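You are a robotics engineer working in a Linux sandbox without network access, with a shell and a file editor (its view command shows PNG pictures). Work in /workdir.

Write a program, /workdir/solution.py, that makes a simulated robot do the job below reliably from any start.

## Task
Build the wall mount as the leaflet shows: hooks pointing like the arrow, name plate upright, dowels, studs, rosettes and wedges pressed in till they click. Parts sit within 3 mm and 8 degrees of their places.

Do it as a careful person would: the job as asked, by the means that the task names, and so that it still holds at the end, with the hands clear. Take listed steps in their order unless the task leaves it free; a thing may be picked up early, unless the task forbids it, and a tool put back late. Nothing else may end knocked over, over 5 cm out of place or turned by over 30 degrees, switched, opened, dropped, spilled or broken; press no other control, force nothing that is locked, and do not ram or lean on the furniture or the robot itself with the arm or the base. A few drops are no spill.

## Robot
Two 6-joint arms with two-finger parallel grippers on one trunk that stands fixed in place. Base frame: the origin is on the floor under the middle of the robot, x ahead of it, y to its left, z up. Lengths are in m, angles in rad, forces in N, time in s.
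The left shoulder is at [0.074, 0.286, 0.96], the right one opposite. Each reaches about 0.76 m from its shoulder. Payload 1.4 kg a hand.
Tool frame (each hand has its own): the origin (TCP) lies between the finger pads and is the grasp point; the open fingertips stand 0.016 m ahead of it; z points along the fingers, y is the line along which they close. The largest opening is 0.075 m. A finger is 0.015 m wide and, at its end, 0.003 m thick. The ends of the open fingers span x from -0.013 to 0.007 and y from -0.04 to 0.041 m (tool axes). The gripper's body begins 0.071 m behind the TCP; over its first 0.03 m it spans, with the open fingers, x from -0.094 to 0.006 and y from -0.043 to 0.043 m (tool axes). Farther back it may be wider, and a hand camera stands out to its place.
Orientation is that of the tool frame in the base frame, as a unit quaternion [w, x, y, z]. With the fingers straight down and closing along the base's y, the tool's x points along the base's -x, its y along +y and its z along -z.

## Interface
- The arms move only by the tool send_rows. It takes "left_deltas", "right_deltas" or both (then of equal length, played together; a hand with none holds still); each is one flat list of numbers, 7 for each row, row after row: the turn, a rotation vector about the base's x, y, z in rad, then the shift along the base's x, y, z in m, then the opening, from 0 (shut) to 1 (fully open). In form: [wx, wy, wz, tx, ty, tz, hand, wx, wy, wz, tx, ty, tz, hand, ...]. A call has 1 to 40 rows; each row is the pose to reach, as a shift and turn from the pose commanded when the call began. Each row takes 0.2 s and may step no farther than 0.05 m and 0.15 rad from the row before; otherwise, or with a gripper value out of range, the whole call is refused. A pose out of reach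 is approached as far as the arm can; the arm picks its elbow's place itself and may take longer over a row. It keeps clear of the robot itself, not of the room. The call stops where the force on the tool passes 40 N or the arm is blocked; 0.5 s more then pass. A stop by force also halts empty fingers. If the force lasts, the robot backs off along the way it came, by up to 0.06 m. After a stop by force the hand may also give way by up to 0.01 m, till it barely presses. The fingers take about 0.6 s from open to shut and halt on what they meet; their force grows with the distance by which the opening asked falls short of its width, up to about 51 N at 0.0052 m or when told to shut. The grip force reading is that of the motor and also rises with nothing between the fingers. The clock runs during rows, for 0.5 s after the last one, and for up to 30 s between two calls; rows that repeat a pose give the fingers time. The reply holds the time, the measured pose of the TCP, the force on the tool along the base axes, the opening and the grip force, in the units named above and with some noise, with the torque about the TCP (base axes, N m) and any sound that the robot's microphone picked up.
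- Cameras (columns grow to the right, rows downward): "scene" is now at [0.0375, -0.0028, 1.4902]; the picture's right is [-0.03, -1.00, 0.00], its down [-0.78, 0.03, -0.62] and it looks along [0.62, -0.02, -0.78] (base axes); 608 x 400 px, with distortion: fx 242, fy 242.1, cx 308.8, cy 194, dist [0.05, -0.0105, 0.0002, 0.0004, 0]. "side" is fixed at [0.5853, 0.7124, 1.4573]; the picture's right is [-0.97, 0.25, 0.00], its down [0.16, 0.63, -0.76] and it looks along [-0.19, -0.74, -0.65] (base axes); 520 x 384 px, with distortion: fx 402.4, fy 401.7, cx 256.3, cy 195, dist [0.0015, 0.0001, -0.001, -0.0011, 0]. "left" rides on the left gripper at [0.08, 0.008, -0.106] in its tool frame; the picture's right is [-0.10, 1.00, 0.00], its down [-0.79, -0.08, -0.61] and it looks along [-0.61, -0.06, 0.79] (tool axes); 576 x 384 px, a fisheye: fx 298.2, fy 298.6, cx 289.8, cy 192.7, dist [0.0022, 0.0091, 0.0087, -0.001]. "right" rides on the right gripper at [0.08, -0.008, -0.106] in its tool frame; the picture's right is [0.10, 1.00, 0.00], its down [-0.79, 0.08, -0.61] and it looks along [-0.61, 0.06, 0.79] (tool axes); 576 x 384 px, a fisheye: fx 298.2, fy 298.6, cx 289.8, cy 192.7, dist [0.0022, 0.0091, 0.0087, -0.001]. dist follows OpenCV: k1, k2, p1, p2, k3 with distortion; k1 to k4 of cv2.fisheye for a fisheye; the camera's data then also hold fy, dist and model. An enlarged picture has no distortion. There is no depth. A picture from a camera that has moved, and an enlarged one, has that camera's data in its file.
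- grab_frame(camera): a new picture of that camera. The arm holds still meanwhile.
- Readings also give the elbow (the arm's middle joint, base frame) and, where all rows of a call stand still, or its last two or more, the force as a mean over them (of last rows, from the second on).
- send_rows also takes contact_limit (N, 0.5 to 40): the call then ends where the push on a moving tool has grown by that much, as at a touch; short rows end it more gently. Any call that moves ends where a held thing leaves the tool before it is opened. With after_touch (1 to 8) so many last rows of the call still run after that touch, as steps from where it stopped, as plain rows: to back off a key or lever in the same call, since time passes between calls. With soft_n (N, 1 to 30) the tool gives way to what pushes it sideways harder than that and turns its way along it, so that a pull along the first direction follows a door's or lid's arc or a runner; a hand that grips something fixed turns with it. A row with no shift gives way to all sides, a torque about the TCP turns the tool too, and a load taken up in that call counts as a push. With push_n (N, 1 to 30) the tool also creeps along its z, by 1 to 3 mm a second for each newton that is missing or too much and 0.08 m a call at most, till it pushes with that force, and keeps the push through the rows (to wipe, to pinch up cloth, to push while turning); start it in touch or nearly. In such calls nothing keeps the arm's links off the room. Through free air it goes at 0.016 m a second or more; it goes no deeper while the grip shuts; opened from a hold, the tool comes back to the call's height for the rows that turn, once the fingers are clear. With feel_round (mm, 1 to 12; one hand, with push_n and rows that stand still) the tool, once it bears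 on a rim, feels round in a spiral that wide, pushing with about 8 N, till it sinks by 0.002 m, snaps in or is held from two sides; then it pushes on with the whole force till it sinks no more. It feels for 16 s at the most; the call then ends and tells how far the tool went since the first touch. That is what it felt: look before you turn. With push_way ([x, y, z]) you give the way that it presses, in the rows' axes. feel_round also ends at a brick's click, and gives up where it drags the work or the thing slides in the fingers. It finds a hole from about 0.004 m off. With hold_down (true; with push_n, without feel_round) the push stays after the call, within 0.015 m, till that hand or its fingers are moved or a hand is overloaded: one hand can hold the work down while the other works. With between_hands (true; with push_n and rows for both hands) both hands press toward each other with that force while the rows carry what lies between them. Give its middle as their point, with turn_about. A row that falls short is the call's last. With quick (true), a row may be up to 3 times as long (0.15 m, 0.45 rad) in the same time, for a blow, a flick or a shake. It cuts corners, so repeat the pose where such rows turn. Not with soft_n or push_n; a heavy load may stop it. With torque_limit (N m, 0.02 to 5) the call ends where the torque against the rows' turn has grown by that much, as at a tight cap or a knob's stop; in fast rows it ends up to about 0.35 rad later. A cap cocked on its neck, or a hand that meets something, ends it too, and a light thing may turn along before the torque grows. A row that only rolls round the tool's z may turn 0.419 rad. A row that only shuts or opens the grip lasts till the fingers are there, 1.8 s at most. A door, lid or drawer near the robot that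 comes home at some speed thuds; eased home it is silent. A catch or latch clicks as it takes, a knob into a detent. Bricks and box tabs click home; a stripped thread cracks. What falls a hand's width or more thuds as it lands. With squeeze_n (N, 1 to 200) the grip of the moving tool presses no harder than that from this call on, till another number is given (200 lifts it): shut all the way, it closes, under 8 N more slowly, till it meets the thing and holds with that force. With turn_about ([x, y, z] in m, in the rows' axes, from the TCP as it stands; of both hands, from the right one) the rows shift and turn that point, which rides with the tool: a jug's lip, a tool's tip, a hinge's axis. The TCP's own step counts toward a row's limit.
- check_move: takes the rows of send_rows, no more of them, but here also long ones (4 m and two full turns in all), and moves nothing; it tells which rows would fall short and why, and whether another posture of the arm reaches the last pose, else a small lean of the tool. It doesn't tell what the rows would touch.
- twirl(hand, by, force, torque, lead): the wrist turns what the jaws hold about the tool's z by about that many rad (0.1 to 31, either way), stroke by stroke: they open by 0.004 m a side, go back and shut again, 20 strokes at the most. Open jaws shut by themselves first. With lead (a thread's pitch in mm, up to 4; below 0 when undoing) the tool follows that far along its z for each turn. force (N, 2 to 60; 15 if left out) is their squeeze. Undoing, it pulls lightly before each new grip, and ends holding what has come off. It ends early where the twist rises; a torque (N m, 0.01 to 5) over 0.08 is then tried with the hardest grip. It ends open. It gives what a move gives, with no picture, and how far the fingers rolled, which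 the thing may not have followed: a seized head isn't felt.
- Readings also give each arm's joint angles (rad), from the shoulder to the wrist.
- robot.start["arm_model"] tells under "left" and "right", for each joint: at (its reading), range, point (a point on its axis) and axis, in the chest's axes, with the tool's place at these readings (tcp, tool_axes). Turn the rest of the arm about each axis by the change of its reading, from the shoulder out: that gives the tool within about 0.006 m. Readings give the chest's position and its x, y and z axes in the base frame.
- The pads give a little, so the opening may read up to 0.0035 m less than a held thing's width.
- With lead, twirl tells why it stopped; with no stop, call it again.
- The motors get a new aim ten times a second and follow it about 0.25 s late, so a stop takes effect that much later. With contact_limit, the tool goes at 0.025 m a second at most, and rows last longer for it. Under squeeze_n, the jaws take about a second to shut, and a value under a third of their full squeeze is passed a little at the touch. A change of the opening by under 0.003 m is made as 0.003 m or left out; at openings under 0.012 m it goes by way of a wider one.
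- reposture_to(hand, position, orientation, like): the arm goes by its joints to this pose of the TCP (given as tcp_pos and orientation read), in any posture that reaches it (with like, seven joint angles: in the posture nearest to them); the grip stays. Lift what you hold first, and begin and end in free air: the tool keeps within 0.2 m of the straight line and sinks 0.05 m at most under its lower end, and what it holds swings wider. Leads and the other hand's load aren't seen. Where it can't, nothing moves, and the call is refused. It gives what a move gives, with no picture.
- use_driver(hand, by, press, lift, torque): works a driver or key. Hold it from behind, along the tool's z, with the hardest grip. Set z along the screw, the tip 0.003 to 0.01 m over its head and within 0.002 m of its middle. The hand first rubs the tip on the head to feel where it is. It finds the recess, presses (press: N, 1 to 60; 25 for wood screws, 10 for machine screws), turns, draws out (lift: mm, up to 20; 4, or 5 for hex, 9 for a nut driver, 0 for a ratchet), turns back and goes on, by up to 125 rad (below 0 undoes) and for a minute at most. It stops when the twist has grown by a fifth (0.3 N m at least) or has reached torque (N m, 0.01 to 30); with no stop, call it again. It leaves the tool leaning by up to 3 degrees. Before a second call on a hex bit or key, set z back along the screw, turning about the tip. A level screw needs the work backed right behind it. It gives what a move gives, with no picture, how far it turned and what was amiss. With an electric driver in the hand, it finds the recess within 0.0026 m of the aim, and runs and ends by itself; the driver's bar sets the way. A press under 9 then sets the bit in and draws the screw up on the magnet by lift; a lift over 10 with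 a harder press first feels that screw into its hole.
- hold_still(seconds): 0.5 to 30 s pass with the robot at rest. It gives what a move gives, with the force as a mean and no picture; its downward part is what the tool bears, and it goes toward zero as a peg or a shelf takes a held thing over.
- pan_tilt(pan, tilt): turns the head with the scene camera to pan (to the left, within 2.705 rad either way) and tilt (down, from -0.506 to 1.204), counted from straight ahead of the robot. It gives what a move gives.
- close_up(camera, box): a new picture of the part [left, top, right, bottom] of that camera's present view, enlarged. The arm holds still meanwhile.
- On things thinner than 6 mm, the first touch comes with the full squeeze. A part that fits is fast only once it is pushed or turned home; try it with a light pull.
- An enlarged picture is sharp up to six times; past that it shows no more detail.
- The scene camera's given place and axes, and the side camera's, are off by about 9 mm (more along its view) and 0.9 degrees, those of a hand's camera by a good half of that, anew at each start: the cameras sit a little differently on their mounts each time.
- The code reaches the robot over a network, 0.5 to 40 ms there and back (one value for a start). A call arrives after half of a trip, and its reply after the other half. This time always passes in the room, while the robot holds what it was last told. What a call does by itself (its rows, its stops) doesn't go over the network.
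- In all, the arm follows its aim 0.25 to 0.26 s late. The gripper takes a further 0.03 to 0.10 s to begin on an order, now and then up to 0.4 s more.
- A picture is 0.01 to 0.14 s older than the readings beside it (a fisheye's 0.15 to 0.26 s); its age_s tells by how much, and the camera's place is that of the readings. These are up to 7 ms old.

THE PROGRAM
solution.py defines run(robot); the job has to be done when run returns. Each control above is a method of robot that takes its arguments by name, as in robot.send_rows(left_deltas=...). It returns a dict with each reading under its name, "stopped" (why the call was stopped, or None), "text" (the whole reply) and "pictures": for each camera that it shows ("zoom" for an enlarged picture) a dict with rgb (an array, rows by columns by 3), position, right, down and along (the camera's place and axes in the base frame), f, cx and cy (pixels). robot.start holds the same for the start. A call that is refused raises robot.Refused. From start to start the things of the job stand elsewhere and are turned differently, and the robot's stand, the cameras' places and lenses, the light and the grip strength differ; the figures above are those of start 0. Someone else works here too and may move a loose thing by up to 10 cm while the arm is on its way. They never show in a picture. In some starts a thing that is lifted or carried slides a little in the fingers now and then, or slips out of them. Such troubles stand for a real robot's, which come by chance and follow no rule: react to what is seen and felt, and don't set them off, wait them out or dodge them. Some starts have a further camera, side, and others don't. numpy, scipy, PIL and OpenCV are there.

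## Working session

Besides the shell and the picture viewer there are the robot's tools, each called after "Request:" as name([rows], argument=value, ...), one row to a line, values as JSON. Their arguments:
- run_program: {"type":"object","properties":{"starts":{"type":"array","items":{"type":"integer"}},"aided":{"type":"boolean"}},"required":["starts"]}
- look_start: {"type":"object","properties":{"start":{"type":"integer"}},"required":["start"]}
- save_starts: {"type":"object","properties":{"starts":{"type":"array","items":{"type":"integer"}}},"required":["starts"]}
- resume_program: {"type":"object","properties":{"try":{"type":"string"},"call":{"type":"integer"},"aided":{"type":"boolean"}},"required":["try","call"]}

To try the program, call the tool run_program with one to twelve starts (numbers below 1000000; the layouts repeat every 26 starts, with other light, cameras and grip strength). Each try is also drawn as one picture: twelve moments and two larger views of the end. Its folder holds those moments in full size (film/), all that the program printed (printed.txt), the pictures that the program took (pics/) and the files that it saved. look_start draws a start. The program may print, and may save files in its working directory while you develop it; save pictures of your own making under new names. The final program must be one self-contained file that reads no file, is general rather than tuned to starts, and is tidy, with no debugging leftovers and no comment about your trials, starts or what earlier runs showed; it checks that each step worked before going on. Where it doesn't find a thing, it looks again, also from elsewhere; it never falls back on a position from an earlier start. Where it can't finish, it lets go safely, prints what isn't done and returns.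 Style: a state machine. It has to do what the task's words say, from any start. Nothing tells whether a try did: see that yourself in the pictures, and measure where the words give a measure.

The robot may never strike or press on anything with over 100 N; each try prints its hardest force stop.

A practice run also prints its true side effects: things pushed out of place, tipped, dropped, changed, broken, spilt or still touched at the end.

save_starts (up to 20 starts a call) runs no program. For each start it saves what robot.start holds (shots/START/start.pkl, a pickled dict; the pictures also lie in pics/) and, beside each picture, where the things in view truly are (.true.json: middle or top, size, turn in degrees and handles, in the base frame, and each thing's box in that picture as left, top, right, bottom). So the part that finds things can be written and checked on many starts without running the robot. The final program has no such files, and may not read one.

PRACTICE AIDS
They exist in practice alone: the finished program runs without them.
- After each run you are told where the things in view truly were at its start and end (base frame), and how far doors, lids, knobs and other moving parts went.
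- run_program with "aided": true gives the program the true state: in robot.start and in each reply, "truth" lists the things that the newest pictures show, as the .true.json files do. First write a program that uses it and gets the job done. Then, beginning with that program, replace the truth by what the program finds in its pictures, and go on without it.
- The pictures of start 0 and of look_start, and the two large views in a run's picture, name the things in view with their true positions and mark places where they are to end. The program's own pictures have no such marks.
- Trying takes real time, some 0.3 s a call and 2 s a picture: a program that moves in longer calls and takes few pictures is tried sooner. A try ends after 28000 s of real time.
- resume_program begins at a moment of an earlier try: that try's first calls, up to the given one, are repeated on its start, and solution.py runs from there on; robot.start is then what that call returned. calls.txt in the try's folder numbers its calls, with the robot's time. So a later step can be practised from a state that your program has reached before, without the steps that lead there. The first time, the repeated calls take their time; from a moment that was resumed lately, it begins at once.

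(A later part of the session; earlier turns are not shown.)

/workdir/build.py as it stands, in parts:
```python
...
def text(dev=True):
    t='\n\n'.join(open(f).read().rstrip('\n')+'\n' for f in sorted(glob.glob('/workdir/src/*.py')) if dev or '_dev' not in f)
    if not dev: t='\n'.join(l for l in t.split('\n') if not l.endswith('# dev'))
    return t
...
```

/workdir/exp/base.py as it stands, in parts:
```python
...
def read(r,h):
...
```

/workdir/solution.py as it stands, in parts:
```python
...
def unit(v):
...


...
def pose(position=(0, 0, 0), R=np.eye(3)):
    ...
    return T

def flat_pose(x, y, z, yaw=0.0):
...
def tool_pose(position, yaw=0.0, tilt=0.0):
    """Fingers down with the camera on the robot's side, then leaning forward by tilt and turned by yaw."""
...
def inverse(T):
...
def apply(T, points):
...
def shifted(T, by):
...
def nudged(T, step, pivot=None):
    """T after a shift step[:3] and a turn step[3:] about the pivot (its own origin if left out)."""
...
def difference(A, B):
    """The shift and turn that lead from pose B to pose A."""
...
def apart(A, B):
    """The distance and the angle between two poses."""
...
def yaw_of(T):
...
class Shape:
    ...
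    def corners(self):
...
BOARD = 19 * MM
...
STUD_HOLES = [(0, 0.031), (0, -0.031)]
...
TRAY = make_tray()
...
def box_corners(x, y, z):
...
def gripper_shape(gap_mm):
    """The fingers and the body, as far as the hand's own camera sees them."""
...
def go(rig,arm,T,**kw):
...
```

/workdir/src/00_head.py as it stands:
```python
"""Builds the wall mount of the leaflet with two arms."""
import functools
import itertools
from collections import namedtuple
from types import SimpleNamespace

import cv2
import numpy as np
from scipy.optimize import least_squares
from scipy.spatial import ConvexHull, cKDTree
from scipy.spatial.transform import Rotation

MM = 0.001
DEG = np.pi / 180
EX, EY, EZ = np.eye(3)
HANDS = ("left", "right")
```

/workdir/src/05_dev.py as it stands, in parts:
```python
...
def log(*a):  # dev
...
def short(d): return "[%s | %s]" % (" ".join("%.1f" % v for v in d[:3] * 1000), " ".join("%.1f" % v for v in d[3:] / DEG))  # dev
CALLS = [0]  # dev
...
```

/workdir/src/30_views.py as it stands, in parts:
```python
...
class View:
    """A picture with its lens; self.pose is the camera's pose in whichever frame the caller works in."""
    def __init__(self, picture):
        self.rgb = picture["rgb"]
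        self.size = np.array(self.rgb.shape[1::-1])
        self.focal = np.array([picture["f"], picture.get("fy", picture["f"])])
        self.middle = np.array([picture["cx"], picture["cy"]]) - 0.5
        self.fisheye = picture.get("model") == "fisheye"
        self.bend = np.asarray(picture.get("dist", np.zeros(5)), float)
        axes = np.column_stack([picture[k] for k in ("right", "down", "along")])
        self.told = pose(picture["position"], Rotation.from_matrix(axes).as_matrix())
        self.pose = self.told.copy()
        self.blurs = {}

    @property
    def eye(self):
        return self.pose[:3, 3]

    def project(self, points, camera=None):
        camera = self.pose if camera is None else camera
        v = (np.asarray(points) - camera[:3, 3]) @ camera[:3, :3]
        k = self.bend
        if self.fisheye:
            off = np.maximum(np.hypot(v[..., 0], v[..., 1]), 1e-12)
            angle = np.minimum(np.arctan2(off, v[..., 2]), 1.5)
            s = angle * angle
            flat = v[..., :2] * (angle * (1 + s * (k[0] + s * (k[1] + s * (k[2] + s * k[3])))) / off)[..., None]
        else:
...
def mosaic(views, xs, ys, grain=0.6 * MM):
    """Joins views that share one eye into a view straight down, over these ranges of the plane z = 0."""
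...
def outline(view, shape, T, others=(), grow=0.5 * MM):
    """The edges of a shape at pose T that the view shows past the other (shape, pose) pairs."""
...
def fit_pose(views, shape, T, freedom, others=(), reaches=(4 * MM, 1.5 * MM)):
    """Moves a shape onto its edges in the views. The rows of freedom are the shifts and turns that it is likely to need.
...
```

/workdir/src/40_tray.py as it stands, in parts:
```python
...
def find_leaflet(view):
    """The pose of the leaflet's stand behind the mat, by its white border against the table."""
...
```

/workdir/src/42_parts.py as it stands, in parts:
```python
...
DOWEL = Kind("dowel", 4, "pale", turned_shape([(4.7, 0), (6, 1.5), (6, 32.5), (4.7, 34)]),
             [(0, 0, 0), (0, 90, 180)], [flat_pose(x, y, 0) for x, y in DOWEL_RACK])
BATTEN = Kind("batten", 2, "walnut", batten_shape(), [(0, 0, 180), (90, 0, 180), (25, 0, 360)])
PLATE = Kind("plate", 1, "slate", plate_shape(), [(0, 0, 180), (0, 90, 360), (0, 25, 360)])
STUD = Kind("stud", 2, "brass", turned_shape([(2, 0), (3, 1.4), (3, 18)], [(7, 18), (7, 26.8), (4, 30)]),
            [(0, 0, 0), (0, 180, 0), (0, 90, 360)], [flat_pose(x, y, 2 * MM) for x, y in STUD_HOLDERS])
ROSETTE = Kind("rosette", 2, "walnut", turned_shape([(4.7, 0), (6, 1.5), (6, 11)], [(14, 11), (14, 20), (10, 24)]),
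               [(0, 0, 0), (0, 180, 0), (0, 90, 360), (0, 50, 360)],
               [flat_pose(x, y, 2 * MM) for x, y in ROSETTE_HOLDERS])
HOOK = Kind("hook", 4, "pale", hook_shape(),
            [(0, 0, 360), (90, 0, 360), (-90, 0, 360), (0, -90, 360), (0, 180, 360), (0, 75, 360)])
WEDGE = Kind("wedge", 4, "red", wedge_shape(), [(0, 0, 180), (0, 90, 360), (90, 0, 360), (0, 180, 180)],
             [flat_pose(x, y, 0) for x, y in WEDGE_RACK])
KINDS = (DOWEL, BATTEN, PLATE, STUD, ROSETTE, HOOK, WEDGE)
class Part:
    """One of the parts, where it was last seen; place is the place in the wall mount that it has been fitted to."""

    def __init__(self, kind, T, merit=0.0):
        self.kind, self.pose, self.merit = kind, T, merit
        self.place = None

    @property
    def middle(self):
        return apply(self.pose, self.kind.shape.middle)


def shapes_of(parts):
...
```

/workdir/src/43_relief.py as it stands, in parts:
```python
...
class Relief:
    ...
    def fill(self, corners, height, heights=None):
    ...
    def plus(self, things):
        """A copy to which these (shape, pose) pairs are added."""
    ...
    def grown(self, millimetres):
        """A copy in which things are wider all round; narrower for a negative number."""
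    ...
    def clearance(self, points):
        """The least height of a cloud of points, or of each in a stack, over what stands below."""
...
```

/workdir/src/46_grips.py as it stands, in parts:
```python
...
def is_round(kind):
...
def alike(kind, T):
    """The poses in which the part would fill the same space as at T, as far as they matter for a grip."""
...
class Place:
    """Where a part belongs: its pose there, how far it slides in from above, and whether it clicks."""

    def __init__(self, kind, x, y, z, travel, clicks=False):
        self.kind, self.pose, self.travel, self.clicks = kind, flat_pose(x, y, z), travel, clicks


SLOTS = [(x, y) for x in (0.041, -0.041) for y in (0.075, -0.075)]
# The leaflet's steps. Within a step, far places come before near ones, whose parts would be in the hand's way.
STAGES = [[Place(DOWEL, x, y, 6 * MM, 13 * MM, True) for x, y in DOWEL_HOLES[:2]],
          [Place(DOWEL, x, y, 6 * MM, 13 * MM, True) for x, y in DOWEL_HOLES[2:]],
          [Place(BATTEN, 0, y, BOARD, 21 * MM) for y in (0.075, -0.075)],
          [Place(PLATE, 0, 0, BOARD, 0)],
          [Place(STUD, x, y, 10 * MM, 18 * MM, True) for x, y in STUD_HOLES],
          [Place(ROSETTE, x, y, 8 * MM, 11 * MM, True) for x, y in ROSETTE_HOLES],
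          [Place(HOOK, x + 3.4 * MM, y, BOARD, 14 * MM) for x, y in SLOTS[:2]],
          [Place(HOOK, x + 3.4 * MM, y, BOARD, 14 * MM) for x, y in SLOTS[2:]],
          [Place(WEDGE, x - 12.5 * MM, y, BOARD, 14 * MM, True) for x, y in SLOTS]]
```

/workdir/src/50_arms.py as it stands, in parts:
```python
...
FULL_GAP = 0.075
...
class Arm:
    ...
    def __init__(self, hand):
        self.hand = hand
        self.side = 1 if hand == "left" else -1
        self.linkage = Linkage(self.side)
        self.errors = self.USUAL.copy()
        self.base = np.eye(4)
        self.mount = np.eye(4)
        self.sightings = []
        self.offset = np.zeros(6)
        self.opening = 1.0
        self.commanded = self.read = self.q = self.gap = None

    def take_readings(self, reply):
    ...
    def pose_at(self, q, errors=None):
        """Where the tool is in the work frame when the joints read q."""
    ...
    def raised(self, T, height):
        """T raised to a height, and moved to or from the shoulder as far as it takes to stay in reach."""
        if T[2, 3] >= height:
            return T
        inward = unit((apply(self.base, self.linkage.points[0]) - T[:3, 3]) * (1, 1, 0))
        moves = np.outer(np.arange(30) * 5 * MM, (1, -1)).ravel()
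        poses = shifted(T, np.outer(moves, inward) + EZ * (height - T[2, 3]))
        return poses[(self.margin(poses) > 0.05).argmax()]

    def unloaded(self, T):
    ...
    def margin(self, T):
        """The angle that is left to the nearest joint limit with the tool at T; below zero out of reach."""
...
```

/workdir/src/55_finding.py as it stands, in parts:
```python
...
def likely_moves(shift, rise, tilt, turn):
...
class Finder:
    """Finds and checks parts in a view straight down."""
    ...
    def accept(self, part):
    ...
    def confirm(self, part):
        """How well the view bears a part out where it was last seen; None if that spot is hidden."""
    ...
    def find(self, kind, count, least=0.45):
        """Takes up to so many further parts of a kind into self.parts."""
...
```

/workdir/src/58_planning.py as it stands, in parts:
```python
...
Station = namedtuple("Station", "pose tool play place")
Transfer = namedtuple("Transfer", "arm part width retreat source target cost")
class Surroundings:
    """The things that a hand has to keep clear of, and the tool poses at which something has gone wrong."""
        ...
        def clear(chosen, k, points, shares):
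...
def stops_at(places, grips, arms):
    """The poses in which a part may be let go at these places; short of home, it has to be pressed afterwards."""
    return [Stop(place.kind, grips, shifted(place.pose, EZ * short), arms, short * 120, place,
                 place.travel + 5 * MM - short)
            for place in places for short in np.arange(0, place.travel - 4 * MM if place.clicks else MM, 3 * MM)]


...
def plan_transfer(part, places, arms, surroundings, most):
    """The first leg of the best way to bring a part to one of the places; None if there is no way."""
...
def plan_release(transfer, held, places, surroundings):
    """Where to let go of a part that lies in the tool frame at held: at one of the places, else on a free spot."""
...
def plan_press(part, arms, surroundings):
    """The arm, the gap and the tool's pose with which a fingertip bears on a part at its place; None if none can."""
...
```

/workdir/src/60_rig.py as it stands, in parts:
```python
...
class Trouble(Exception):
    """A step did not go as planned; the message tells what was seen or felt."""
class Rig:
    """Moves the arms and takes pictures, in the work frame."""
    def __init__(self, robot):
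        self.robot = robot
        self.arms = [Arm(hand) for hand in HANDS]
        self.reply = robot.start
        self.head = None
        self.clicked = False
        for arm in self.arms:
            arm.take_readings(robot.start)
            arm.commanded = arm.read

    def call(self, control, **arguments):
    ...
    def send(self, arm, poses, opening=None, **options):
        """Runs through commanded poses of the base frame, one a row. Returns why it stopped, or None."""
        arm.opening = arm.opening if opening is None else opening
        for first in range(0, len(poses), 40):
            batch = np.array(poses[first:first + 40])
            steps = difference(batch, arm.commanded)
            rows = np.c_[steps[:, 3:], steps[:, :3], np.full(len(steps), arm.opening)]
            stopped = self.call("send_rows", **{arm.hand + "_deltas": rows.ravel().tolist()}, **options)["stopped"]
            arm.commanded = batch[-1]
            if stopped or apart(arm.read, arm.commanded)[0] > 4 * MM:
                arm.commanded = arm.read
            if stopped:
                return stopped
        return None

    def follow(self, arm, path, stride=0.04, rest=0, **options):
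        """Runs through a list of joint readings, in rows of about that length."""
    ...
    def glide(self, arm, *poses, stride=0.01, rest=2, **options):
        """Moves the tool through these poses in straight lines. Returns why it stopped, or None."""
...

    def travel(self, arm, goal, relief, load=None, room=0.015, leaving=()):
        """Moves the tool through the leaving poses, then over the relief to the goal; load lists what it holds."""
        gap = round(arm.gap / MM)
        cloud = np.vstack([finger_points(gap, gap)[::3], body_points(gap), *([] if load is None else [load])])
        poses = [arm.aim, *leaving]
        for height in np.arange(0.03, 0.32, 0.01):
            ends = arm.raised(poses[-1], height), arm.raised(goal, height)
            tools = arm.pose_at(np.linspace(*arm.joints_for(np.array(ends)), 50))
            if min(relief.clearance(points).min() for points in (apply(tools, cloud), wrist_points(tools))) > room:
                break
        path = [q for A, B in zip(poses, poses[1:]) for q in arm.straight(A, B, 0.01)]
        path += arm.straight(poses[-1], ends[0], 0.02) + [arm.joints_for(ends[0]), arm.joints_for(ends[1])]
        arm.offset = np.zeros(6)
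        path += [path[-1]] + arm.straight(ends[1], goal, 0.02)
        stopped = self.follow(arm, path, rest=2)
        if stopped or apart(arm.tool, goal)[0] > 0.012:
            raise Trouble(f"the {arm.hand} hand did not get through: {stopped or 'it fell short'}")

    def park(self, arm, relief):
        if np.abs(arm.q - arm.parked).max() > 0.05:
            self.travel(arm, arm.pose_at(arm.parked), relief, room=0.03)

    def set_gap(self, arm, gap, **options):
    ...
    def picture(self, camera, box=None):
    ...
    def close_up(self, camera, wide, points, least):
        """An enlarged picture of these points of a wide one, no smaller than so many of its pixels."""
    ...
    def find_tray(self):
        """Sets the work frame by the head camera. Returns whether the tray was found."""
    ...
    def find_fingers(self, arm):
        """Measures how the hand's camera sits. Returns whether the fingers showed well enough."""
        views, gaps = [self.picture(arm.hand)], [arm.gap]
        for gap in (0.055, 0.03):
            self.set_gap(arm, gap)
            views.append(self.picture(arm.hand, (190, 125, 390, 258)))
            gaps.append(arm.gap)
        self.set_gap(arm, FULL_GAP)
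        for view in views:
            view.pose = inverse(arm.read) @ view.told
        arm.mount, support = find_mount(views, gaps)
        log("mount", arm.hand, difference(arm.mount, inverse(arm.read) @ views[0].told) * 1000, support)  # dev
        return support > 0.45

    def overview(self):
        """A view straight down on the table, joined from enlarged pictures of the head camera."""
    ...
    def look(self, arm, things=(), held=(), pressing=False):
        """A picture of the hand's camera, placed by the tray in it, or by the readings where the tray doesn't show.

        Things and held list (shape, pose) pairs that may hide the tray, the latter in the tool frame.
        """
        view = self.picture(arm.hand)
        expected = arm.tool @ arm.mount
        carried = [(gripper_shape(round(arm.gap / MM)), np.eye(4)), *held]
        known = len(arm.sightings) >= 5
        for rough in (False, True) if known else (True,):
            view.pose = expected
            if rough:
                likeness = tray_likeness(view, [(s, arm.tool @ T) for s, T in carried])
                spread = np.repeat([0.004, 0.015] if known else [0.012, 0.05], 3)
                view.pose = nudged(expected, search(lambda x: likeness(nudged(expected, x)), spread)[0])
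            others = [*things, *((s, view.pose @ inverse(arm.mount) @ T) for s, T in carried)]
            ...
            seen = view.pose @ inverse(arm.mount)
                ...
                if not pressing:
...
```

```bash
cd /workdir && python3 - <<'F'
import re
def sub(f,a,b,n=1):
    t=open(f).read(); assert t.count(a)>=1,(f,a); open(f,'w').write(t.replace(a,b) if n==0 else t.replace(a,b,n))
sub('src/00_head.py','import functools\n','import enum\nimport functools\n')
sub('src/00_head.py','from collections import namedtuple','from collections import Counter, namedtuple')
sub('src/42_parts.py','''    """One of the parts, where it was last seen; place is the place in the wall mount that it has been fitted to."""
''','''    """One of the parts, where it was last seen; the place in the wall mount that it has, and whether it is home."""
''')
sub('src/42_parts.py','''        self.place = None

''','''        self.place, self.home = None, False

''')
sub('src/46_grips.py','''    """Where a part belongs: its pose there, how far it slides in from above, and whether it clicks."""

    def __init__(self, kind, x, y, z, travel, clicks=False):
        self.kind, self.pose, self.travel, self.clicks = kind, flat_pose(x, y, z), travel, clicks
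''','''    """Where a part belongs: its pose there, how far it slides in from above, and whether it clicks.

    A part that goes through another one names that one's kind as its guide.
    """

    def __init__(self, kind, x, y, z, travel, clicks=False, guide=None):
        self.kind, self.pose, self.travel, self.clicks, self.guide = kind, flat_pose(x, y, z), travel, clicks, guide

    def nearest(self, T):
        """Of the poses that fill the same space as T, the one that is turned most like this place."""
        poses = alike(self.kind, T)
        best = poses[apart(poses, self.pose)[1].argmin()]
        return best @ flat_pose(0, 0, 0, -yaw_of(best)) if is_round(self.kind) else best

    def takes(self, T):
        """Whether a part at T is in this place, though maybe not yet all the way down."""
        step = difference(self.nearest(T), self.pose)
        spots = np.c_[STUD_HOLES, (0, 0)] if self.kind is PLATE else np.zeros((1, 3))
        aside = np.linalg.norm((apply(self.nearest(T), spots) - apply(self.pose, spots))[:, :2], axis=1).max()
        return (aside < (1.5 if self.kind is PLATE else 3) * MM and -3 * MM < step[2] < max(self.travel - 2 * MM, 2 * MM)
                and np.linalg.norm(step[3:]) < (7 if step[2] < 2 * MM else 14) * DEG)
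''')
sub('src/46_grips.py','[Place(STUD, x, y, 10 * MM, 18 * MM, True)','[Place(STUD, x, y, 10 * MM, 18 * MM, True, PLATE)')
sub('src/46_grips.py','y, BOARD, 14 * MM) for x, y in SLOTS','y, BOARD, 14 * MM, guide=BATTEN) for x, y in SLOTS',0)
sub('src/46_grips.py','BOARD, 14 * MM, True) for x, y in SLOTS]]','BOARD, 14 * MM, True, BATTEN) for x, y in SLOTS]]\nPLACES = [place for stage in STAGES for place in stage]')
sub('src/58_planning.py','arms, short * 120, place,','arms, 0.8 * (short > 0) + short * 90, place,')
sub('src/60_rig.py','''            arm.commanded = batch[-1]
            if stopped or apart(arm.read, arm.commanded)[0] > 4 * MM:
                arm.commanded = arm.read
            if stopped:
''','''            arm.commanded = arm.read if stopped else batch[-1]
            log("     lag", short(difference(batch[-1], arm.read)))  # dev
            if stopped:
''')
sub('src/60_rig.py','''    def travel(self''','''    def steer(self, arm, goal, **options):
        """Moves the command by as much as the tool is short of the goal, which takes up the joints' lag."""
        return self.glide(arm, nudged(arm.aim, difference(goal, arm.tool)), **options)

    def travel(self''')
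sub('src/60_rig.py','''        poses = [arm.aim, *leaving]
''','''        relief, arm.commanded = relief.grown(8), arm.read
        poses = [arm.aim, *leaving]
''')
F
cat > src/65_bench.py <<'F'
# ---------------------------------------------------------------- the things on the table

class Bench:
    """What is known about the table and the parts on it."""
    FINDING_ORDER = (BATTEN, HOOK, PLATE, WEDGE, ROSETTE, STUD, DOWEL)

    def __init__(self, base, leaflet):
        self.leaflet = [(LEAFLET, leaflet)]
        self.ground = BARE_TRAY.plus(self.leaflet)
        self.ground.fill(apply(base, box_corners((-0.2, 0.172), (-0.44, 0.44), [0])), 0.125)
        self.ground.fill(box_corners((-1, 1), (-1, -0.66), [0]), 1)
        self.parts, self.failures = [], []

    def things(self, without=None):
        return shapes_of(part for part in self.parts if part is not without)

    def relief(self, without=None):
        return self.ground.plus(self.things(without))

    def surroundings(self, part):
        return Surroundings(self.relief(part), self.failures)

    def loose(self, kind=None):
        return [part for part in self.parts if part.place is None and kind in (None, part.kind)]

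    def missing(self, kind):
        return kind.count - sum(part.kind is kind for part in self.parts)

    def open_places(self):
        """The empty places of the first step that has any."""
        taken = [part.place for part in self.parts]
        return next(filter(None, ([place for place in stage if place not in taken] for stage in STAGES)), [])

    def take_stock(self, view, covers=()):
        """Checks the loose parts against a view straight down, and looks for those that are missing."""
        finder = Finder(view, [part for part in self.parts if part.place], [*self.leaflet, *covers])
        for part in sorted(self.loose(), key=lambda part: np.linalg.norm(part.middle - view.eye)):
            merit = finder.confirm(part)
            if merit is None or merit > 0.3:
                finder.accept(part)
            if merit is None or merit < 0.5: log("confirm", part.kind.name, part.middle / MM, merit)  # dev
        self.parts = finder.parts
        known = len(self.parts)  # dev
        for kind in self.FINDING_ORDER:
            if self.missing(kind):
                finder.find(kind, self.missing(kind))
        for part in self.parts[known:]: log("found", part.kind.name, part.merit, (part.middle / MM).round(1), part.pose[:3, 2].round(2), yaw_of(part.pose) / DEG)  # dev
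        if len(self.parts) != known or known < 19: snap("stock", view, self.things(), 1)  # dev

    def guide_of(self, place):
        """The part through which a part goes into this place, or None."""
        guides = [part for part in self.parts if part.place and part.kind is place.guide]
        return min(guides, key=lambda part: apart(part.pose, place.pose)[0], default=None)

    def play_at(self, place):
        """The shift and turn by which a place goes along with its guide."""
        guide = self.guide_of(place)
        if guide is None:
            return np.zeros(6)
        step = difference(guide.pose @ inverse(guide.place.pose) @ place.pose, place.pose)
        return step * (1, 1, 0, 0, 0, 1) * (0.4 if place.kind is STUD else 1)

    def next_transfer(self, places, arms):
        """The best next move of a part toward these places; None if there is none."""
        best = None
        for most, enough in ((1, 2.1), (4, 3.6)):
            for part in self.loose(places[0].kind):
                transfer = plan_transfer(part, places, arms, self.surroundings(part), most)
                if transfer and (best is None or transfer.cost < best.cost):
                    best = transfer
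                if best and best.cost < enough:
                    return best
            if best and best.cost < 3.6:
                break
        return best
F
cat > src/70_job.py <<'F'
# ---------------------------------------------------------------- the job

State = enum.Enum("State", "PREPARE CALIBRATE SURVEY SEARCH PLAN APPROACH GRASP CARRY ALIGN ENTER PUSH RELEASE CHECK "
                           "PRESS RECOVER INSPECT FINISH")
# Tool poses of the left hand from which its camera sees the tray: place, yaw and tilt in degrees.
CALIBRATION_POSES = [((-0.1, 0.1, 0.17), 0, 35), ((-0.08, 0.12, 0.15), -80, 10), ((-0.12, 0, 0.16), -30, 20),
                     ((-0.1, 0.25, 0.15), 60, 15), ((-0.05, 0.3, 0.14), 0, 30)]
SEARCH_POSES = [((-0.02, 0.1, 0.2), 0, 0), ((0, 0.36, 0.2), 0, 0), ((0.1, 0.3, 0.2), 0, 15),
                ((-0.1, 0.2, 0.2), -80, 0), ((-0.1, 0.45, 0.2), 60, 0)]
MOST_TROUBLES = 40


class Job:
    """The state machine. Each state is a method that returns the next state; a Trouble leads to RECOVER."""

    def __init__(self, robot):
        self.rig = Rig(robot)
        self.troubles = (Trouble, robot.Refused)
        self.bench = None
        self.arm = self.part = self.transfer = self.target = self.held = None
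        self.counts = Counter()

    def run(self):
        state = State.PREPARE
        state = resumed(self, state)  # dev
        while state:
            log("==", state.name, self.part and self.part.kind.name, "%.0f s" % (time.time() - STARTED))  # dev
            checkpoint(self, state)  # dev
            try:
                state = getattr(self, state.name.lower())()
            except self.troubles as trouble:
                print(f"{state.name.lower()}: {trouble}")
                log("TROUBLE", state.name, trouble)  # dev
                self.counts["troubles"] += 1
                worn_out = self.counts["troubles"] > MOST_TROUBLES + 5 or self.bench is None
                state = None if state is State.FINISH else State.FINISH if worn_out else State.RECOVER

    # ------------------------------------------------------------ looking

    def look(self, pressing=False):
        held = [] if self.held is None else [(self.part.kind.shape, self.held)]
        return self.rig.look(self.arm, self.bench.things(self.part if held else None), held, pressing)

    def tool_in(self, view):
        return view.pose @ inverse(self.arm.mount)

    def hiding(self, view, part):
        """What may hide a part in a view of the hand's camera."""
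        near = [other for other in self.bench.parts if other is not part
                and np.linalg.norm(other.middle - view.eye) < np.linalg.norm(part.middle - view.eye) + 0.1]
        return [(gripper_shape(round(self.arm.gap / MM)), self.tool_in(view)), (TRAY, np.eye(4)), *shapes_of(near)]

    def refit(self, part, views, moves, reaches=(4 * MM, 1.5 * MM, 0.8 * MM)):
        """Fits a part that stands by itself to these views. Returns whether they bear it out."""
        others = self.hiding(views[-1], part)
        T, weights = fit_pose(views, part.kind.shape, part.pose, moves, others, reaches)
        log("refit", part.kind.name, short(difference(T, part.pose)), len(weights), weights.mean(), "at", (T[:3, 3] / MM).round(1))  # dev
        snap("refit", views[-1], [(part.kind.shape, T)], others=others)  # dev
        seen = len(weights) > 12 and weights.mean() > 0.35
        if seen:
            part.pose = T
        return seen

    def look_at_held(self, pressing=False, play=1.0):
        """Finds the part in the fingers anew and sets its pose. Returns the view."""
        if abs(self.arm.gap + 1.5 * MM - self.transfer.width) > 3 * MM:
            raise Trouble(f"the fingers are {self.arm.gap / MM:.1f} mm apart, which is not the part's width")
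        view, shape = self.look(pressing), self.part.kind.shape
        tool = self.tool_in(view)
        T = self.part.pose = tool @ self.held
        close = view if shape.size > 0.1 else self.rig.close_up(
            self.arm.hand, view, apply(T, shape.middle + (shape.corners - shape.middle) * 1.5), 64)
        others = self.hiding(view, self.part)
        U, support = fit_in_fingers(close, shape, T, tool, others, play)
        log("held", short(difference(inverse(tool) @ U, self.held)), support, "at", (U[:3, 3] / MM).round(1), "axis", (U[:2, 2] / DEG).round(1))  # dev
        snap("held", close, [(shape, U)], others=others)  # dev
        if support < 0.3:
            raise Trouble(f"the {self.part.kind.name} does not show in the fingers as it should")
        self.part.pose, self.held = U, inverse(tool) @ U
        return view

    def lookouts(self, arm, poses):
        """Takes the arm to each of these poses in turn, and yields its camera's view."""
        self.take(arm)
        arm.opening, relief = 1.0, self.bench.relief()
        for (x, y, z), yaw, tilt in poses:
            T = tool_pose((x, y * arm.side, z), yaw * DEG * arm.side, tilt * DEG)
            self.rig.travel(arm, arm.within_reach(T), relief)
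            if not arm.mount_known:
                self.rig.find_fingers(arm)
            if arm.mount_known:
                yield self.look()

    def take(self, arm):
        """Makes this the working arm, with the other one out of its way."""
        self.arm = arm
        for other in self.rig.arms:
            if other is not arm:
                self.rig.park(other, self.bench.relief)

    def take_stock(self, view, around, reach):
        """Takes stock of the parts within that distance of a point, by a view of the hand's camera."""
        flat = mosaic([view], *(around[:2, None] + (-reach, reach)), grain=0.5 * MM)
        self.bench.take_stock(flat, self.hiding_hand(view))

    def hiding_hand(self, view):
        return [(gripper_shape(round(self.arm.gap / MM)), self.tool_in(view))]

    # ------------------------------------------------------------ states

    def prepare(self):
        for arm in self.rig.arms:
            self.rig.follow(arm, [arm.parked])
        for pan, tilt in ((0.0, 1.0), (0.1, 0.9), (-0.1, 1.1)):
            self.rig.call("pan_tilt", pan=pan, tilt=tilt)
            if self.rig.find_tray():
                self.bench = Bench(self.rig.arms[0].base, find_leaflet(self.rig.head))
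                return State.SURVEY
        raise Trouble("the tray is not to be seen")

    def survey(self):
        self.part = None
        self.take(None)
        self.bench.take_stock(self.rig.overview())
        return State.PLAN if all(arm.calibrated for arm in self.rig.arms) else State.CALIBRATE

    def calibrate(self):
        for arm in self.rig.arms:
            for _ in self.lookouts(arm, CALIBRATION_POSES * 2):
                if arm.calibrated:
                    break
            if not arm.calibrated:
                raise Trouble(f"the {arm.hand} hand's camera does not find the tray or the fingers")
        return State.PLAN

    def search(self):
        kind = self.bench.open_places()[0].kind
        for arm in self.rig.arms:
            for view in self.lookouts(arm, SEARCH_POSES):
                self.take_stock(view, arm.tool[:3, 3], 0.25)
                if self.bench.loose(kind):
                    return State.PLAN
        self.counts["searches"] += 1
        print(f"search: no loose {kind.name} is to be seen")
        return State.SURVEY if self.counts["searches"] < 2 else State.FINISH

    def plan(self):
        if self.counts["troubles"] > MOST_TROUBLES:
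            return State.FINISH
        self.part = next((part for part in self.bench.parts if part.place and not part.home), None)
        if self.part:
            return State.PRESS
        places = self.bench.open_places()
        if not places:
            return State.INSPECT
        if not self.bench.loose(places[0].kind):
            return State.SEARCH
        self.transfer = self.bench.next_transfer(places, self.rig.arms)
        if self.transfer is None:
            print(f"plan: no hand can bring a {places[0].kind.name} to its place")
            return State.FINISH
        self.part, self.target = self.transfer.part, self.transfer.target
        self.part.pose = self.transfer.source.pose
        log("plan", self.transfer.arm.hand, self.transfer.cost, "width", self.transfer.width / MM, *[(lean(s.tool), s.play / MM, (s.pose[:3, 3] / MM).round(1)) for s in (self.transfer.source, self.target)], "grip", (inverse(self.part.pose) @ self.transfer.source.tool)[:3, 3] / MM)  # dev
        return State.APPROACH

    def approach(self):
        """Comes down to the part in two steps, and finds it anew at each."""
        arm, part, source = self.transfer.arm, self.part, self.transfer.source
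        self.take(arm)
        behind = inverse(source.pose) @ source.tool @ pose(-EZ * self.transfer.retreat)
        arm.opening = min((self.transfer.width + 2 * source.play) / FULL_GAP, 1.0)
        T = part.pose @ behind
        self.rig.travel(arm, arm.raised(T, T[2, 3] + 0.05), self.bench.relief())
        views = [self.look()]
        if not self.refit(part, views, resting_moves(part)):
            self.bench.parts.remove(part)
            self.take_stock(views[0], part.middle, 0.16)
            self.counts["troubles"] += 1
            print(f"approach: the {part.kind.name} is not where it was seen")
            return State.SURVEY
        far, turn = apart(part.pose, source.pose)
        if far > 4 * MM or turn > 8 * DEG:
            self.counts["troubles"] += 0.25
            return State.PLAN
        if self.rig.glide(arm, part.pose @ behind, contact_limit=20):
            raise Trouble("the hand met something above the part")
        if not self.refit(part, views + [self.look()], resting_moves(part), (2 * MM, 0.8 * MM)):
            raise Trouble(f"the {part.kind.name} is no longer where it was seen")
        return State.GRASP

    def grasp(self):
        arm, part = self.arm, self.part
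        grip = inverse(self.transfer.source.pose) @ self.transfer.source.tool
        for _ in range(3):
            self.rig.steer(arm, part.pose @ grip, contact_limit=15)
            self.look(pressing=True)
            miss = apart(arm.tool, part.pose @ grip)[0]
            log("miss", short(difference(arm.tool, part.pose @ grip)))  # dev
            if miss < 1.0 * MM:
                break
        if miss > 3 * MM:
            raise Trouble(f"the fingers stay {miss / MM:.0f} mm short of their place on the {part.kind.name}")
        self.held = pinched(inverse(arm.tool) @ part.pose, grip)
        self.rig.set_gap(arm, 0)
        self.look_at_held(pressing=True)
        return State.CARRY

    def goal(self):
        """The pose in which the held part is to be let go."""
        place = self.target.place
        return nudged(self.target.pose, self.bench.play_at(place)) if place else self.target.pose

    def over_mouth(self, height):
        """The held part's pose at that height over the point where it begins to enter."""
        goal, place = self.goal(), self.target.place
        if place is None:
            depth = -self.bench.relief(self.part).grown(2).clearance(apply(goal, self.part.kind.shape.skin))
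            return shifted(goal, EZ * (max(depth, 0) + height))
        behind = min(1.2 * MM + max(height - 4 * MM, 0) / 2, 6 * MM) if place.kind is WEDGE else 0
        return shifted(goal, EZ * (place.pose[2, 3] + place.travel + height - goal[2, 3]) - EX * behind)

    def carry(self):
        arm = self.arm
        load = apply(self.held, self.part.kind.shape.skin)
        self.rig.travel(arm, self.over_mouth(12 * MM) @ inverse(self.held), self.bench.relief(self.part),
                        load[::len(load) // 300 + 1], leaving=[arm.raised(arm.tool, arm.tool[2, 3] + 0.022)])
        self.counts["entries"] = 0
        return State.ALIGN

    def align(self):
        """Brings the part down to just over its mouth, steering by the camera."""
        arm, place = self.arm, self.target.place
        guide = place and self.bench.guide_of(place)
        for height in (6, 3.5, 2.5, 2, 2, 2, 2, 2, 2):
            view = self.look_at_held()
            far, turn = apart(self.target.pose @ inverse(self.held), self.target.tool)
            if far > 3 * MM or turn > 4 * DEG:
                return self.choose_release(self.bench.open_places() if place else [])
            if guide and not self.refit(guide, [view], likely_moves(0.7 * MM, 1e-5, 1e-4, 0.5 * DEG), (2 * MM, 0.8 * MM)):
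                raise Trouble(f"the {guide.kind.name} does not show in its place")
            miss = difference(self.part.pose, self.over_mouth(2 * MM))
            log("miss", short(miss))  # dev
            if miss[2] < 3 * MM and fits_mouth(self.part.kind, miss, 1 if place else 2.5):
                break
            if self.rig.steer(arm, self.over_mouth(height * MM) @ inverse(self.held), contact_limit=15):
                self.rig.steer(arm, shifted(arm.tool, EZ * 4 * MM))
        self.rig.clicked = False
        return State.ENTER

    def choose_release(self, places):
        """Plans anew where to let go of the part as it now lies in the fingers."""
        self.target = plan_release(self.transfer, self.held, places, self.bench.surroundings(self.part))
        self.counts["troubles"] += 0.25
        if self.target is None:
            raise Trouble(f"there is no room to put the {self.part.kind.name} down as it is held")
        log("release at", self.target.pose[:3, 3] / MM, lean(self.target.tool), bool(self.target.place))  # dev
        return State.CARRY

    def enter(self):
        """Lowers the part a little way into its mouth, and looks whether it went in."""
        arm = self.arm
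        mouth = self.over_mouth(0)
        if mouth[2, 3] < self.goal()[2, 3] + 3 * MM:
            return State.PUSH
        self.rig.steer(arm, shifted(mouth, -EZ * 3.5 * MM) @ inverse(self.held), contact_limit=12)
        self.look_at_held(pressing=True)
        if self.part.pose[2, 3] < mouth[2, 3] - 1.5 * MM:
            return State.PUSH
        self.rig.steer(arm, shifted(arm.tool, EZ * 7 * MM))
        self.counts["entries"] += 1
        log("BLOCKED")  # dev
        if self.counts["entries"] > 4:
            raise Trouble(f"the {self.part.kind.name} does not go in")
        return State.ALIGN

    def push(self):
        """Takes the part all the way down, harder each time until it clicks, and eases off again."""
        arm, place, goal = self.arm, self.target.place, self.goal()
        clicks = place and place.clicks and goal[2, 3] < place.pose[2, 3] + MM
        for beyond, limit in ((4, 22), (6.5, 30), (9, 37)) if clicks else ((0.5, 15),):
            self.rig.steer(arm, shifted(goal, -EZ * beyond * MM) @ inverse(self.held), stride=0.005, contact_limit=limit)
            if self.rig.clicked:
                break
        view = self.look_at_held(pressing=True)
        if apart(arm.aim, self.tool_in(view))[0] > 1.5 * MM:
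            self.rig.glide(arm, self.tool_in(view))
        if self.part.pose[2, 3] > (self.over_mouth(0)[2, 3] - 3 * MM if clicks else goal[2, 3] + 4 * MM):
            raise Trouble(f"the {self.part.kind.name} stops short")
        return State.RELEASE

    def release(self):
        self.let_go(self.target.play)
        self.part.place = self.target.place
        if self.part.place:
            self.part.pose = self.part.place.nearest(self.part.pose)
        return State.CHECK

    def let_go(self, play):
        """Opens the fingers and draws them back from the part."""
        self.held = None
        self.rig.set_gap(self.arm, self.transfer.width + 2 * play)
        self.rig.glide(self.arm, self.arm.tool @ pose(-EZ * self.transfer.retreat))

    def check(self):
        """Looks how the part has come to rest."""
        part, place = self.part, self.part.place
        moves = likely_moves(0.7 * MM, 2 * MM, 2 * DEG, 2 * DEG) if place else resting_moves(part)
        if not self.refit(part, [self.look()], moves):
            print(f"check: the {part.kind.name} is not where it was let go")
            self.bench.parts.remove(part)
            self.counts["troubles"] += 1
        elif place and not place.takes(part.pose):
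            print(f"check: the {part.kind.name} is off its place")
            part.place = None
            self.counts["troubles"] += 1
        elif place:
            proud = part.pose[2, 3] - place.pose[2, 3]
            part.home = proud < 2 * MM and (self.rig.clicked or not place.clicks or self.counts[place] >= 2)
            log("placed", part.kind.name, short(difference(part.pose, place.pose)), "home", part.home, "clicked", self.rig.clicked)  # dev
            if not part.home:
                return State.PLAN
        return State.SURVEY

    def press(self):
        """Presses a part home with a fingertip."""
        part, place = self.part, self.part.place
        self.counts[place] += 1
        found = plan_press(part, self.rig.arms, self.bench.surroundings(part)) if self.counts[place] < 6 else None
        if found is None:
            print(f"press: the {part.kind.name} cannot be pressed home")
            return State.FINISH
        arm, gap, down = found
        log("press", arm.hand, lean(down), down[:3, 3] / MM)  # dev
        self.take(arm)
        proud = max(part.pose[2, 3] - place.pose[2, 3], 0)
        self.rig.travel(arm, shifted(down, EZ * (proud + 0.03)), self.bench.relief())
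        self.rig.set_gap(arm, gap)
        for height in (8 * MM, 3 * MM):
            self.look()
            self.rig.steer(arm, shifted(down, EZ * (proud + height)), contact_limit=15)
        self.look()
        self.rig.clicked = False
        for beyond, limit in ((4, 22), (6.5, 30), (9, 37)):
            self.rig.steer(arm, shifted(down, -EZ * beyond * MM), stride=0.005, contact_limit=limit)
            if self.rig.clicked or not place.clicks:
                break
        self.look(pressing=True)  # dev
        self.rig.glide(arm, shifted(down, EZ * (proud + 0.03)))
        part.pose = shifted(part.pose, -EZ * proud * self.rig.clicked)
        return State.CHECK

    def recover(self):
        """Puts down what the hand holds, or else takes the hand away."""
        arm = self.arm
        if self.transfer and self.part is self.transfer.part:
            self.bench.failures.append(arm.tool)
        if self.held is not None:
            self.counts["recoveries"] += 1
            if abs(arm.gap + 1.5 * MM - self.transfer.width) < 3 * MM and self.counts["recoveries"] < 3:
                return self.choose_release([])
            self.let_go(4 * MM)
        self.counts["recoveries"] = 0
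        return State.SURVEY

    def inspect(self):
        """Looks the whole wall mount over with each hand's camera."""
        for arm in self.rig.arms:  # dev
            for view in self.lookouts(arm, [((-0.02, 0.06, 0.15), 0, 10)]):  # dev
                for part in self.bench.parts:  # dev
                    self.refit(part, [view], likely_moves(0.7 * MM, 2 * MM, 2 * DEG, 2 * DEG))  # dev
                    log("   final", part.kind.name, short(difference(part.pose, part.place.pose)))  # dev
        return State.FINISH

    def finish(self):
        if self.held is not None:
            self.let_go(4 * MM)
        parts = self.bench.parts if self.bench else []
        left = Counter(place.kind.name for place in PLACES if not any(p.place is place and p.home for p in parts))
        print("Not done: " + ", ".join(f"{count} x {name}" for name, count in left.items()) if left else "Done.")
        if self.bench:
            self.take(None)
        return None


def run(robot):
    Job(robot).run()
F
cat > src/62_holding.py <<'F'
# ---------------------------------------------------------------- parts in the fingers

def resting_moves(part):
    """How far a loose part is likely to be from where it was seen."""
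    level = any(abs(part.pose[2, :3] @ rest.pose[2, :3]) > 0.995 for rest in part.kind.rests[:2])
    spins = is_round(part.kind) and abs(part.pose[2, 2]) > 0.97
    return likely_moves(2 * MM, (0.3 if level else 1.5) * MM, (1 if level else 4) * DEG, 1e-4 if spins else 5 * DEG)


def pinched(held, grip):
    """Where a part that lies between open fingers at held comes to lie when they shut on it in about that grip."""
    pad = pose(EZ * 0.01)
    return nudged(inverse(grip), difference(held @ grip @ pad, pad) * (1, 0, 1, 0, 1, 0), pad[:3, 3])


def fit_in_fingers(view, shape, T, tool, others, play):
    """Fits a held part, which can only slide and turn between the pads. Returns its pose and the edges' support."""
    x, y, z = tool[:3, :3].T
    across = unit(np.cross(y, apply(T, shape.middle) - view.eye))
    none = np.zeros(3)
    stiff = [(*y * 0.4 * MM, *none), (*none, *x * 0.4 * DEG), (*none, *z * 0.4 * DEG)]

    def moves(side, depth, turn):
        return np.array([(*across * side, *none), (*np.cross(y, across) * depth, *none), (*none, *y * turn), *stiff])

    U, weights = fit_pose([view], shape, T, moves(0.7 * MM * play, 0.15 * MM * play, 1 * DEG * play), others,
                          (2 * MM, 0.8 * MM))
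    far, turn = apart(U, T)
    if weights.mean() > 0.45 and far < 1 * MM and turn < 2 * DEG:
        return U, weights.mean()
    pad = apply(tool, EZ * 0.01)
    tries = [nudged(T, np.r_[across * side * MM, y * angle * DEG], pad) for side in (0, -5, 5) for angle in (0, -10, 10)]
    fits = [fit_pose([view], shape, V, moves(3 * MM, 2 * MM, 5 * DEG), others, (3 * MM, 1.5 * MM, 0.8 * MM)) for V in tries]
    V, loose = max(fits, key=lambda fit: fit[1].sum() / (len(fit[1]) + 10))
    log("  slid?", short(difference(U, T)), weights.mean(), len(weights), short(difference(V, T)), loose.mean(), len(loose))  # dev
    return (V, loose.mean()) if loose.mean() > weights.mean() + 0.03 else (U, weights.mean())


def fits_mouth(kind, miss, slack):
    """Whether a part that is off by this shift and turn will go into its place."""
    x, y, _, roll, pitch, yaw = np.abs(miss) / slack
    reach = 0.08 if kind is BATTEN else 0.03 if kind is PLATE else 0.012 if kind is HOOK else 0
    return x < 0.6 * MM and y + reach * yaw < (0.3 if kind is HOOK else 0.6) * MM and max(roll, pitch) < 1.5 * DEG
F
python3 - <<'F'
def sub(f,a,b,n=1):
    t=open('/workdir/'+f).read(); assert t.count(a)>=1,(f,a); open('/workdir/'+f,'w').write(t.replace(a,b) if n==0 else t.replace(a,b,n))
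sub('src/50_arms.py','''        self.mount = np.eye(4)
''','''        self.mount, self.mount_known = np.eye(4), False
''')
sub('src/50_arms.py','''    @property
    def parked(self):''','''    @property
    def calibrated(self):
        return len(self.sightings) >= 5

    @property
    def parked(self):''')
sub('src/50_arms.py','''        if T[2, 3] >= height:
            return T
        inward = unit((apply(self.base, self.linkage.points[0]) - T[:3, 3]) * (1, 1, 0))
        moves = np.outer(np.arange(30) * 5 * MM, (1, -1)).ravel()
        poses = shifted(T, np.outer(moves, inward) + EZ * (height - T[2, 3]))
        return poses[(self.margin(poses) > 0.05).argmax()]
''','''        return T if T[2, 3] >= height else self.within_reach(shifted(T, EZ * (height - T[2, 3])))

    def within_reach(self, T):
        inward = unit((apply(self.base, self.linkage.points[0]) - T[:3, 3]) * (1, 1, 0))
        poses = shifted(T, np.outer(np.outer(np.arange(60) * 5 * MM, (1, -1)), inward))
        return poses[(self.margin(poses) > 0.05).argmax()]
''')
sub('src/60_rig.py','''    def park(self, arm, relief):
        if np.abs(arm.q - arm.parked).max() > 0.05:
            self.travel(arm, arm.pose_at(arm.parked), relief, room=0.03)
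''','''    def park(self, arm, relief_of):
        if np.abs(arm.q - arm.parked).max() > 0.05:
            self.travel(arm, arm.pose_at(arm.parked), relief_of(), room=0.03)
''')
sub('src/60_rig.py','''        """Measures how the hand's camera sits. Returns whether the fingers showed well enough."""''','''        """Measures how the hand's camera sits, if the fingers show well enough."""''')
sub('src/60_rig.py','''        return support > 0.45
''','''        arm.mount_known = support > 0.45
''')
sub('src/60_rig.py','known = len(arm.sightings) >= 5','known = arm.calibrated')
open('/workdir/src/05_dev.py','a').write('''STARTED = time.time()  # dev
def lean(T): return "%+.0f/%.0f" % (np.arccos(-T[2, 2]) / DEG * np.sign(-T[2, 0] + 1e-9), np.arctan2(-T[0, 1], T[1, 1]) / DEG)  # dev
def snap(tag, view, items, scale=None, others=()):  # dev
    if "runs" not in os.getcwd(): return  # dev
    os.makedirs("dbg", exist_ok=True)  # dev
    scale = scale or (2 if view.fisheye else 1)  # dev
    im = cv2.resize(view.rgb, None, fx=scale, fy=scale, interpolation=cv2.INTER_CUBIC)  # dev
    for s, T in items:  # dev
        for u in view.project(outline(view, s, T, others).points):  # dev
            cv2.circle(im, (int((u[0] + .5) * scale * 16 - 8), int((u[1] + .5) * scale * 16 - 8)), 16, (0, 255, 0), -1, cv2.LINE_AA, 4)  # dev
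    cv2.imwrite("dbg/%04d_%s.jpg" % (CALLS[0], tag), im[:, :, ::-1], [cv2.IMWRITE_JPEG_QUALITY, 85])  # dev
    if tag != "stock":  # dev
        names = {id(k.shape): k.name for k in KINDS} | {id(TRAY): "tray", id(LEAFLET): "leaflet"}  # dev
        named = lambda L: [(names.get(id(s)) or round(float(np.abs(s.corners[:, 1]).min() * 2000)), T) for s, T in L]  # dev
        with open("fits.pkl", "ab") as f: pickle.dump(dict(call=CALLS[0], tag=tag, shot=view.shot, pose=view.pose, items=named(items), others=named(others)), f)  # dev
class Keeper(pickle.Pickler):  # dev
    def persistent_id(self, o):  # dev
        if isinstance(o, Kind): return ("kind", KINDS.index(o))  # dev
        if isinstance(o, Place): return ("place", PLACES.index(o))  # dev
        if isinstance(o, Arm): return ("arm", HANDS.index(o.hand))  # dev
        if isinstance(o, Part): return ("part", id(o), KINDS.index(o.kind), o.pose, o.place and PLACES.index(o.place), o.home)  # dev
def checkpoint(job, state):  # dev
    if "runs" not in os.getcwd() or job.bench is None: return  # dev
    b = job.bench; tr = job.transfer and tuple(job.transfer._replace(source=tuple(job.transfer.source), target=tuple(job.transfer.target)))  # dev
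    d = dict(state=state.name, call=CALLS[0], parts=b.parts, failures=b.failures, leaflet=b.leaflet[0][1], head=job.rig.head.pose, shot=job.rig.head.picture, clicked=job.rig.clicked,  # dev
             arms=[{k: v for k, v in a.__dict__.items() if k != "linkage"} for a in job.rig.arms], arm=job.arm, part=job.part, transfer=tr, target=job.target and tuple(job.target), held=job.held, counts=dict(job.counts))  # dev
    with open("states.pkl", "ab") as f: Keeper(f).dump(d)  # dev
def load_state(job, folder, call, state=None):  # dev
    made = {}  # dev
    class Loader(pickle.Unpickler):  # dev
        def persistent_load(self, p):  # dev
            if p[0] == "part":  # dev
                part = made.setdefault(p[1], Part(KINDS[p[2]], p[3])); part.pose, part.place, part.home = p[3], None if p[4] is None else PLACES[p[4]], p[5]  # dev
                return part  # dev
            return {"kind": KINDS, "place": PLACES, "arm": job.rig.arms}[p[0]][p[1]]  # dev
    with open(folder + "/states.pkl", "rb") as f:  # dev
        while True:  # dev
            made.clear(); d = Loader(f).load()  # dev
            if d["call"] == call and state in (None, d["state"]): break  # dev
    for a, k in zip(job.rig.arms, d["arms"]): a.__dict__.update(k)  # dev
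    job.rig.head = View({**d["shot"], "rgb": np.zeros((400, 608, 3), np.uint8)}); job.rig.head.pose = d["head"]; job.rig.clicked = d["clicked"]  # dev
    job.bench = Bench(job.rig.arms[0].base, d["leaflet"]); job.bench.parts, job.bench.failures = d["parts"], d["failures"]  # dev
    t = d["transfer"]; job.transfer = t and Transfer(*t[:4], Station(*t[4]), Station(*t[5]), *t[6:])  # dev
    job.arm, job.part, job.target, job.held, job.counts = d["arm"], d["part"], d["target"] and Station(*d["target"]), d["held"], Counter(d["counts"])  # dev
    CALLS[0] = call  # dev
    return State[d["state"]]  # dev
def resumed(job, state):  # dev
    if not os.path.exists("/workdir/resume.txt"): return state  # dev
    folder, call, *name = open("/workdir/resume.txt").read().split(); os.remove("/workdir/resume.txt")  # dev
    return load_state(job, "/workdir/runs/" + folder, int(call), *name)  # dev
''')
sub('src/30_views.py','''        self.blurs = {}
''','''        self.blurs = {}
        self.shot, self.picture = CALLS[0], {k: v for k, v in picture.items() if k != "rgb"}  # dev
''')
sub('src/60_rig.py','''        self.reply = robot.start
        self.head = None
        self.clicked = False
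        for arm in self.arms:
            arm.take_readings(robot.start)
''','''        self.reply = robot.start
        self.head = None
        self.clicked = False
        for arm in self.arms:
            if "left_tcp_pos" not in robot.start: continue  # dev
            arm.take_readings(robot.start)
''')
F
cd /workdir && python3 build.py && python3 -m pyflakes solution.py 2>&1 | head; bash exp/all.sh | cut -c1-150
```

```text
python3.13: No module named pyflakes
0 19 1.1+5.0s d0.81 b1.14 p1.37 s0.86 r1.04 h1.11 w1.37 []
1 19 1.0+4.3s d1.03 b1.00 p1.16 s1.10 r0.90 h0.89 w1.36 []
2 19 0.9+5.5s d0.92 b1.15 p1.20 s0.88 r0.81 h0.96 w1.31 []
3 19 0.9+7.7s d0.90 b1.12 p1.21 s1.00 r0.99 h0.72 w1.33 []
4 19 0.9+4.7s d0.76 b1.08 p1.23 s1.01 r0.89 h1.00 w1.24 []
5 19 1.0+9.6s d0.86 b1.06 p1.27 s1.11 r0.92 h0.74 w1.34 ['hook e=[2. 1. 0.] tilt 0/0 m1.14']
6 19 1.0+11.8s d0.88 b1.24 p0.88 s0.67 r0.98 h0.66 w1.38 []
7 19 1.2+6.2s d0.83 b1.09 p1.24 s0.94 r0.54 h0.88 w1.29 []
8 19 1.0+12.8s d0.74 b0.99 p1.14 s0.96 r0.84 h0.66 w1.25 ['dowel e=[ 11.  -5. -10.] tilt 92/0 m0.87']
9 19 0.9+9.1s d0.89 b1.06 p1.24 s0.73 r0.91 h0.62 w1.32 []
10 19 1.1+7.8s d0.79 b1.12 p1.28 s0.88 r0.97 h0.81 w1.23 []
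11 19 0.9+5.3s d0.87 b1.08 p1.35 s0.99 r0.86 h0.87 w1.28 []
12 19 0.9+6.6s d0.84 b1.04 p1.15 s1.00 r0.64 h1.01 w1.31 []
13 18 1.0+8.3s d0.99 b1.06 p1.31 s1.07 r1.02 h0.72 w1.30 ['dowel e=[-211. -199.    0.] tilt 0/0 m0.99']
14 19 1.2+6.9s d1.00 b1.18 p0.63 s1.00 r0.84 h0.85 w1.36 []
15 19 0.9+5.2s d0.80 b1.14 p1.13 s1.13 r1.03 h0.93 w1.23 []
16 19 1.0+10.2s d0.73 b1.09 p1.07 s1.08 r0.75 h0.74 w1.35 []
17 19 1.0+11.7s d0.69 b1.19 p1.24 s0.96 r0.83 h0.62 w1.31 []
18 19 0.9+9.8s d1.01 b1.21 p0.97 s0.88 r0.87 h0.83 w1.34 []
19 19 1.0+8.7s d0.88 b1.10 p1.35 s1.09 r0.92 h0.84 w1.38 []
```

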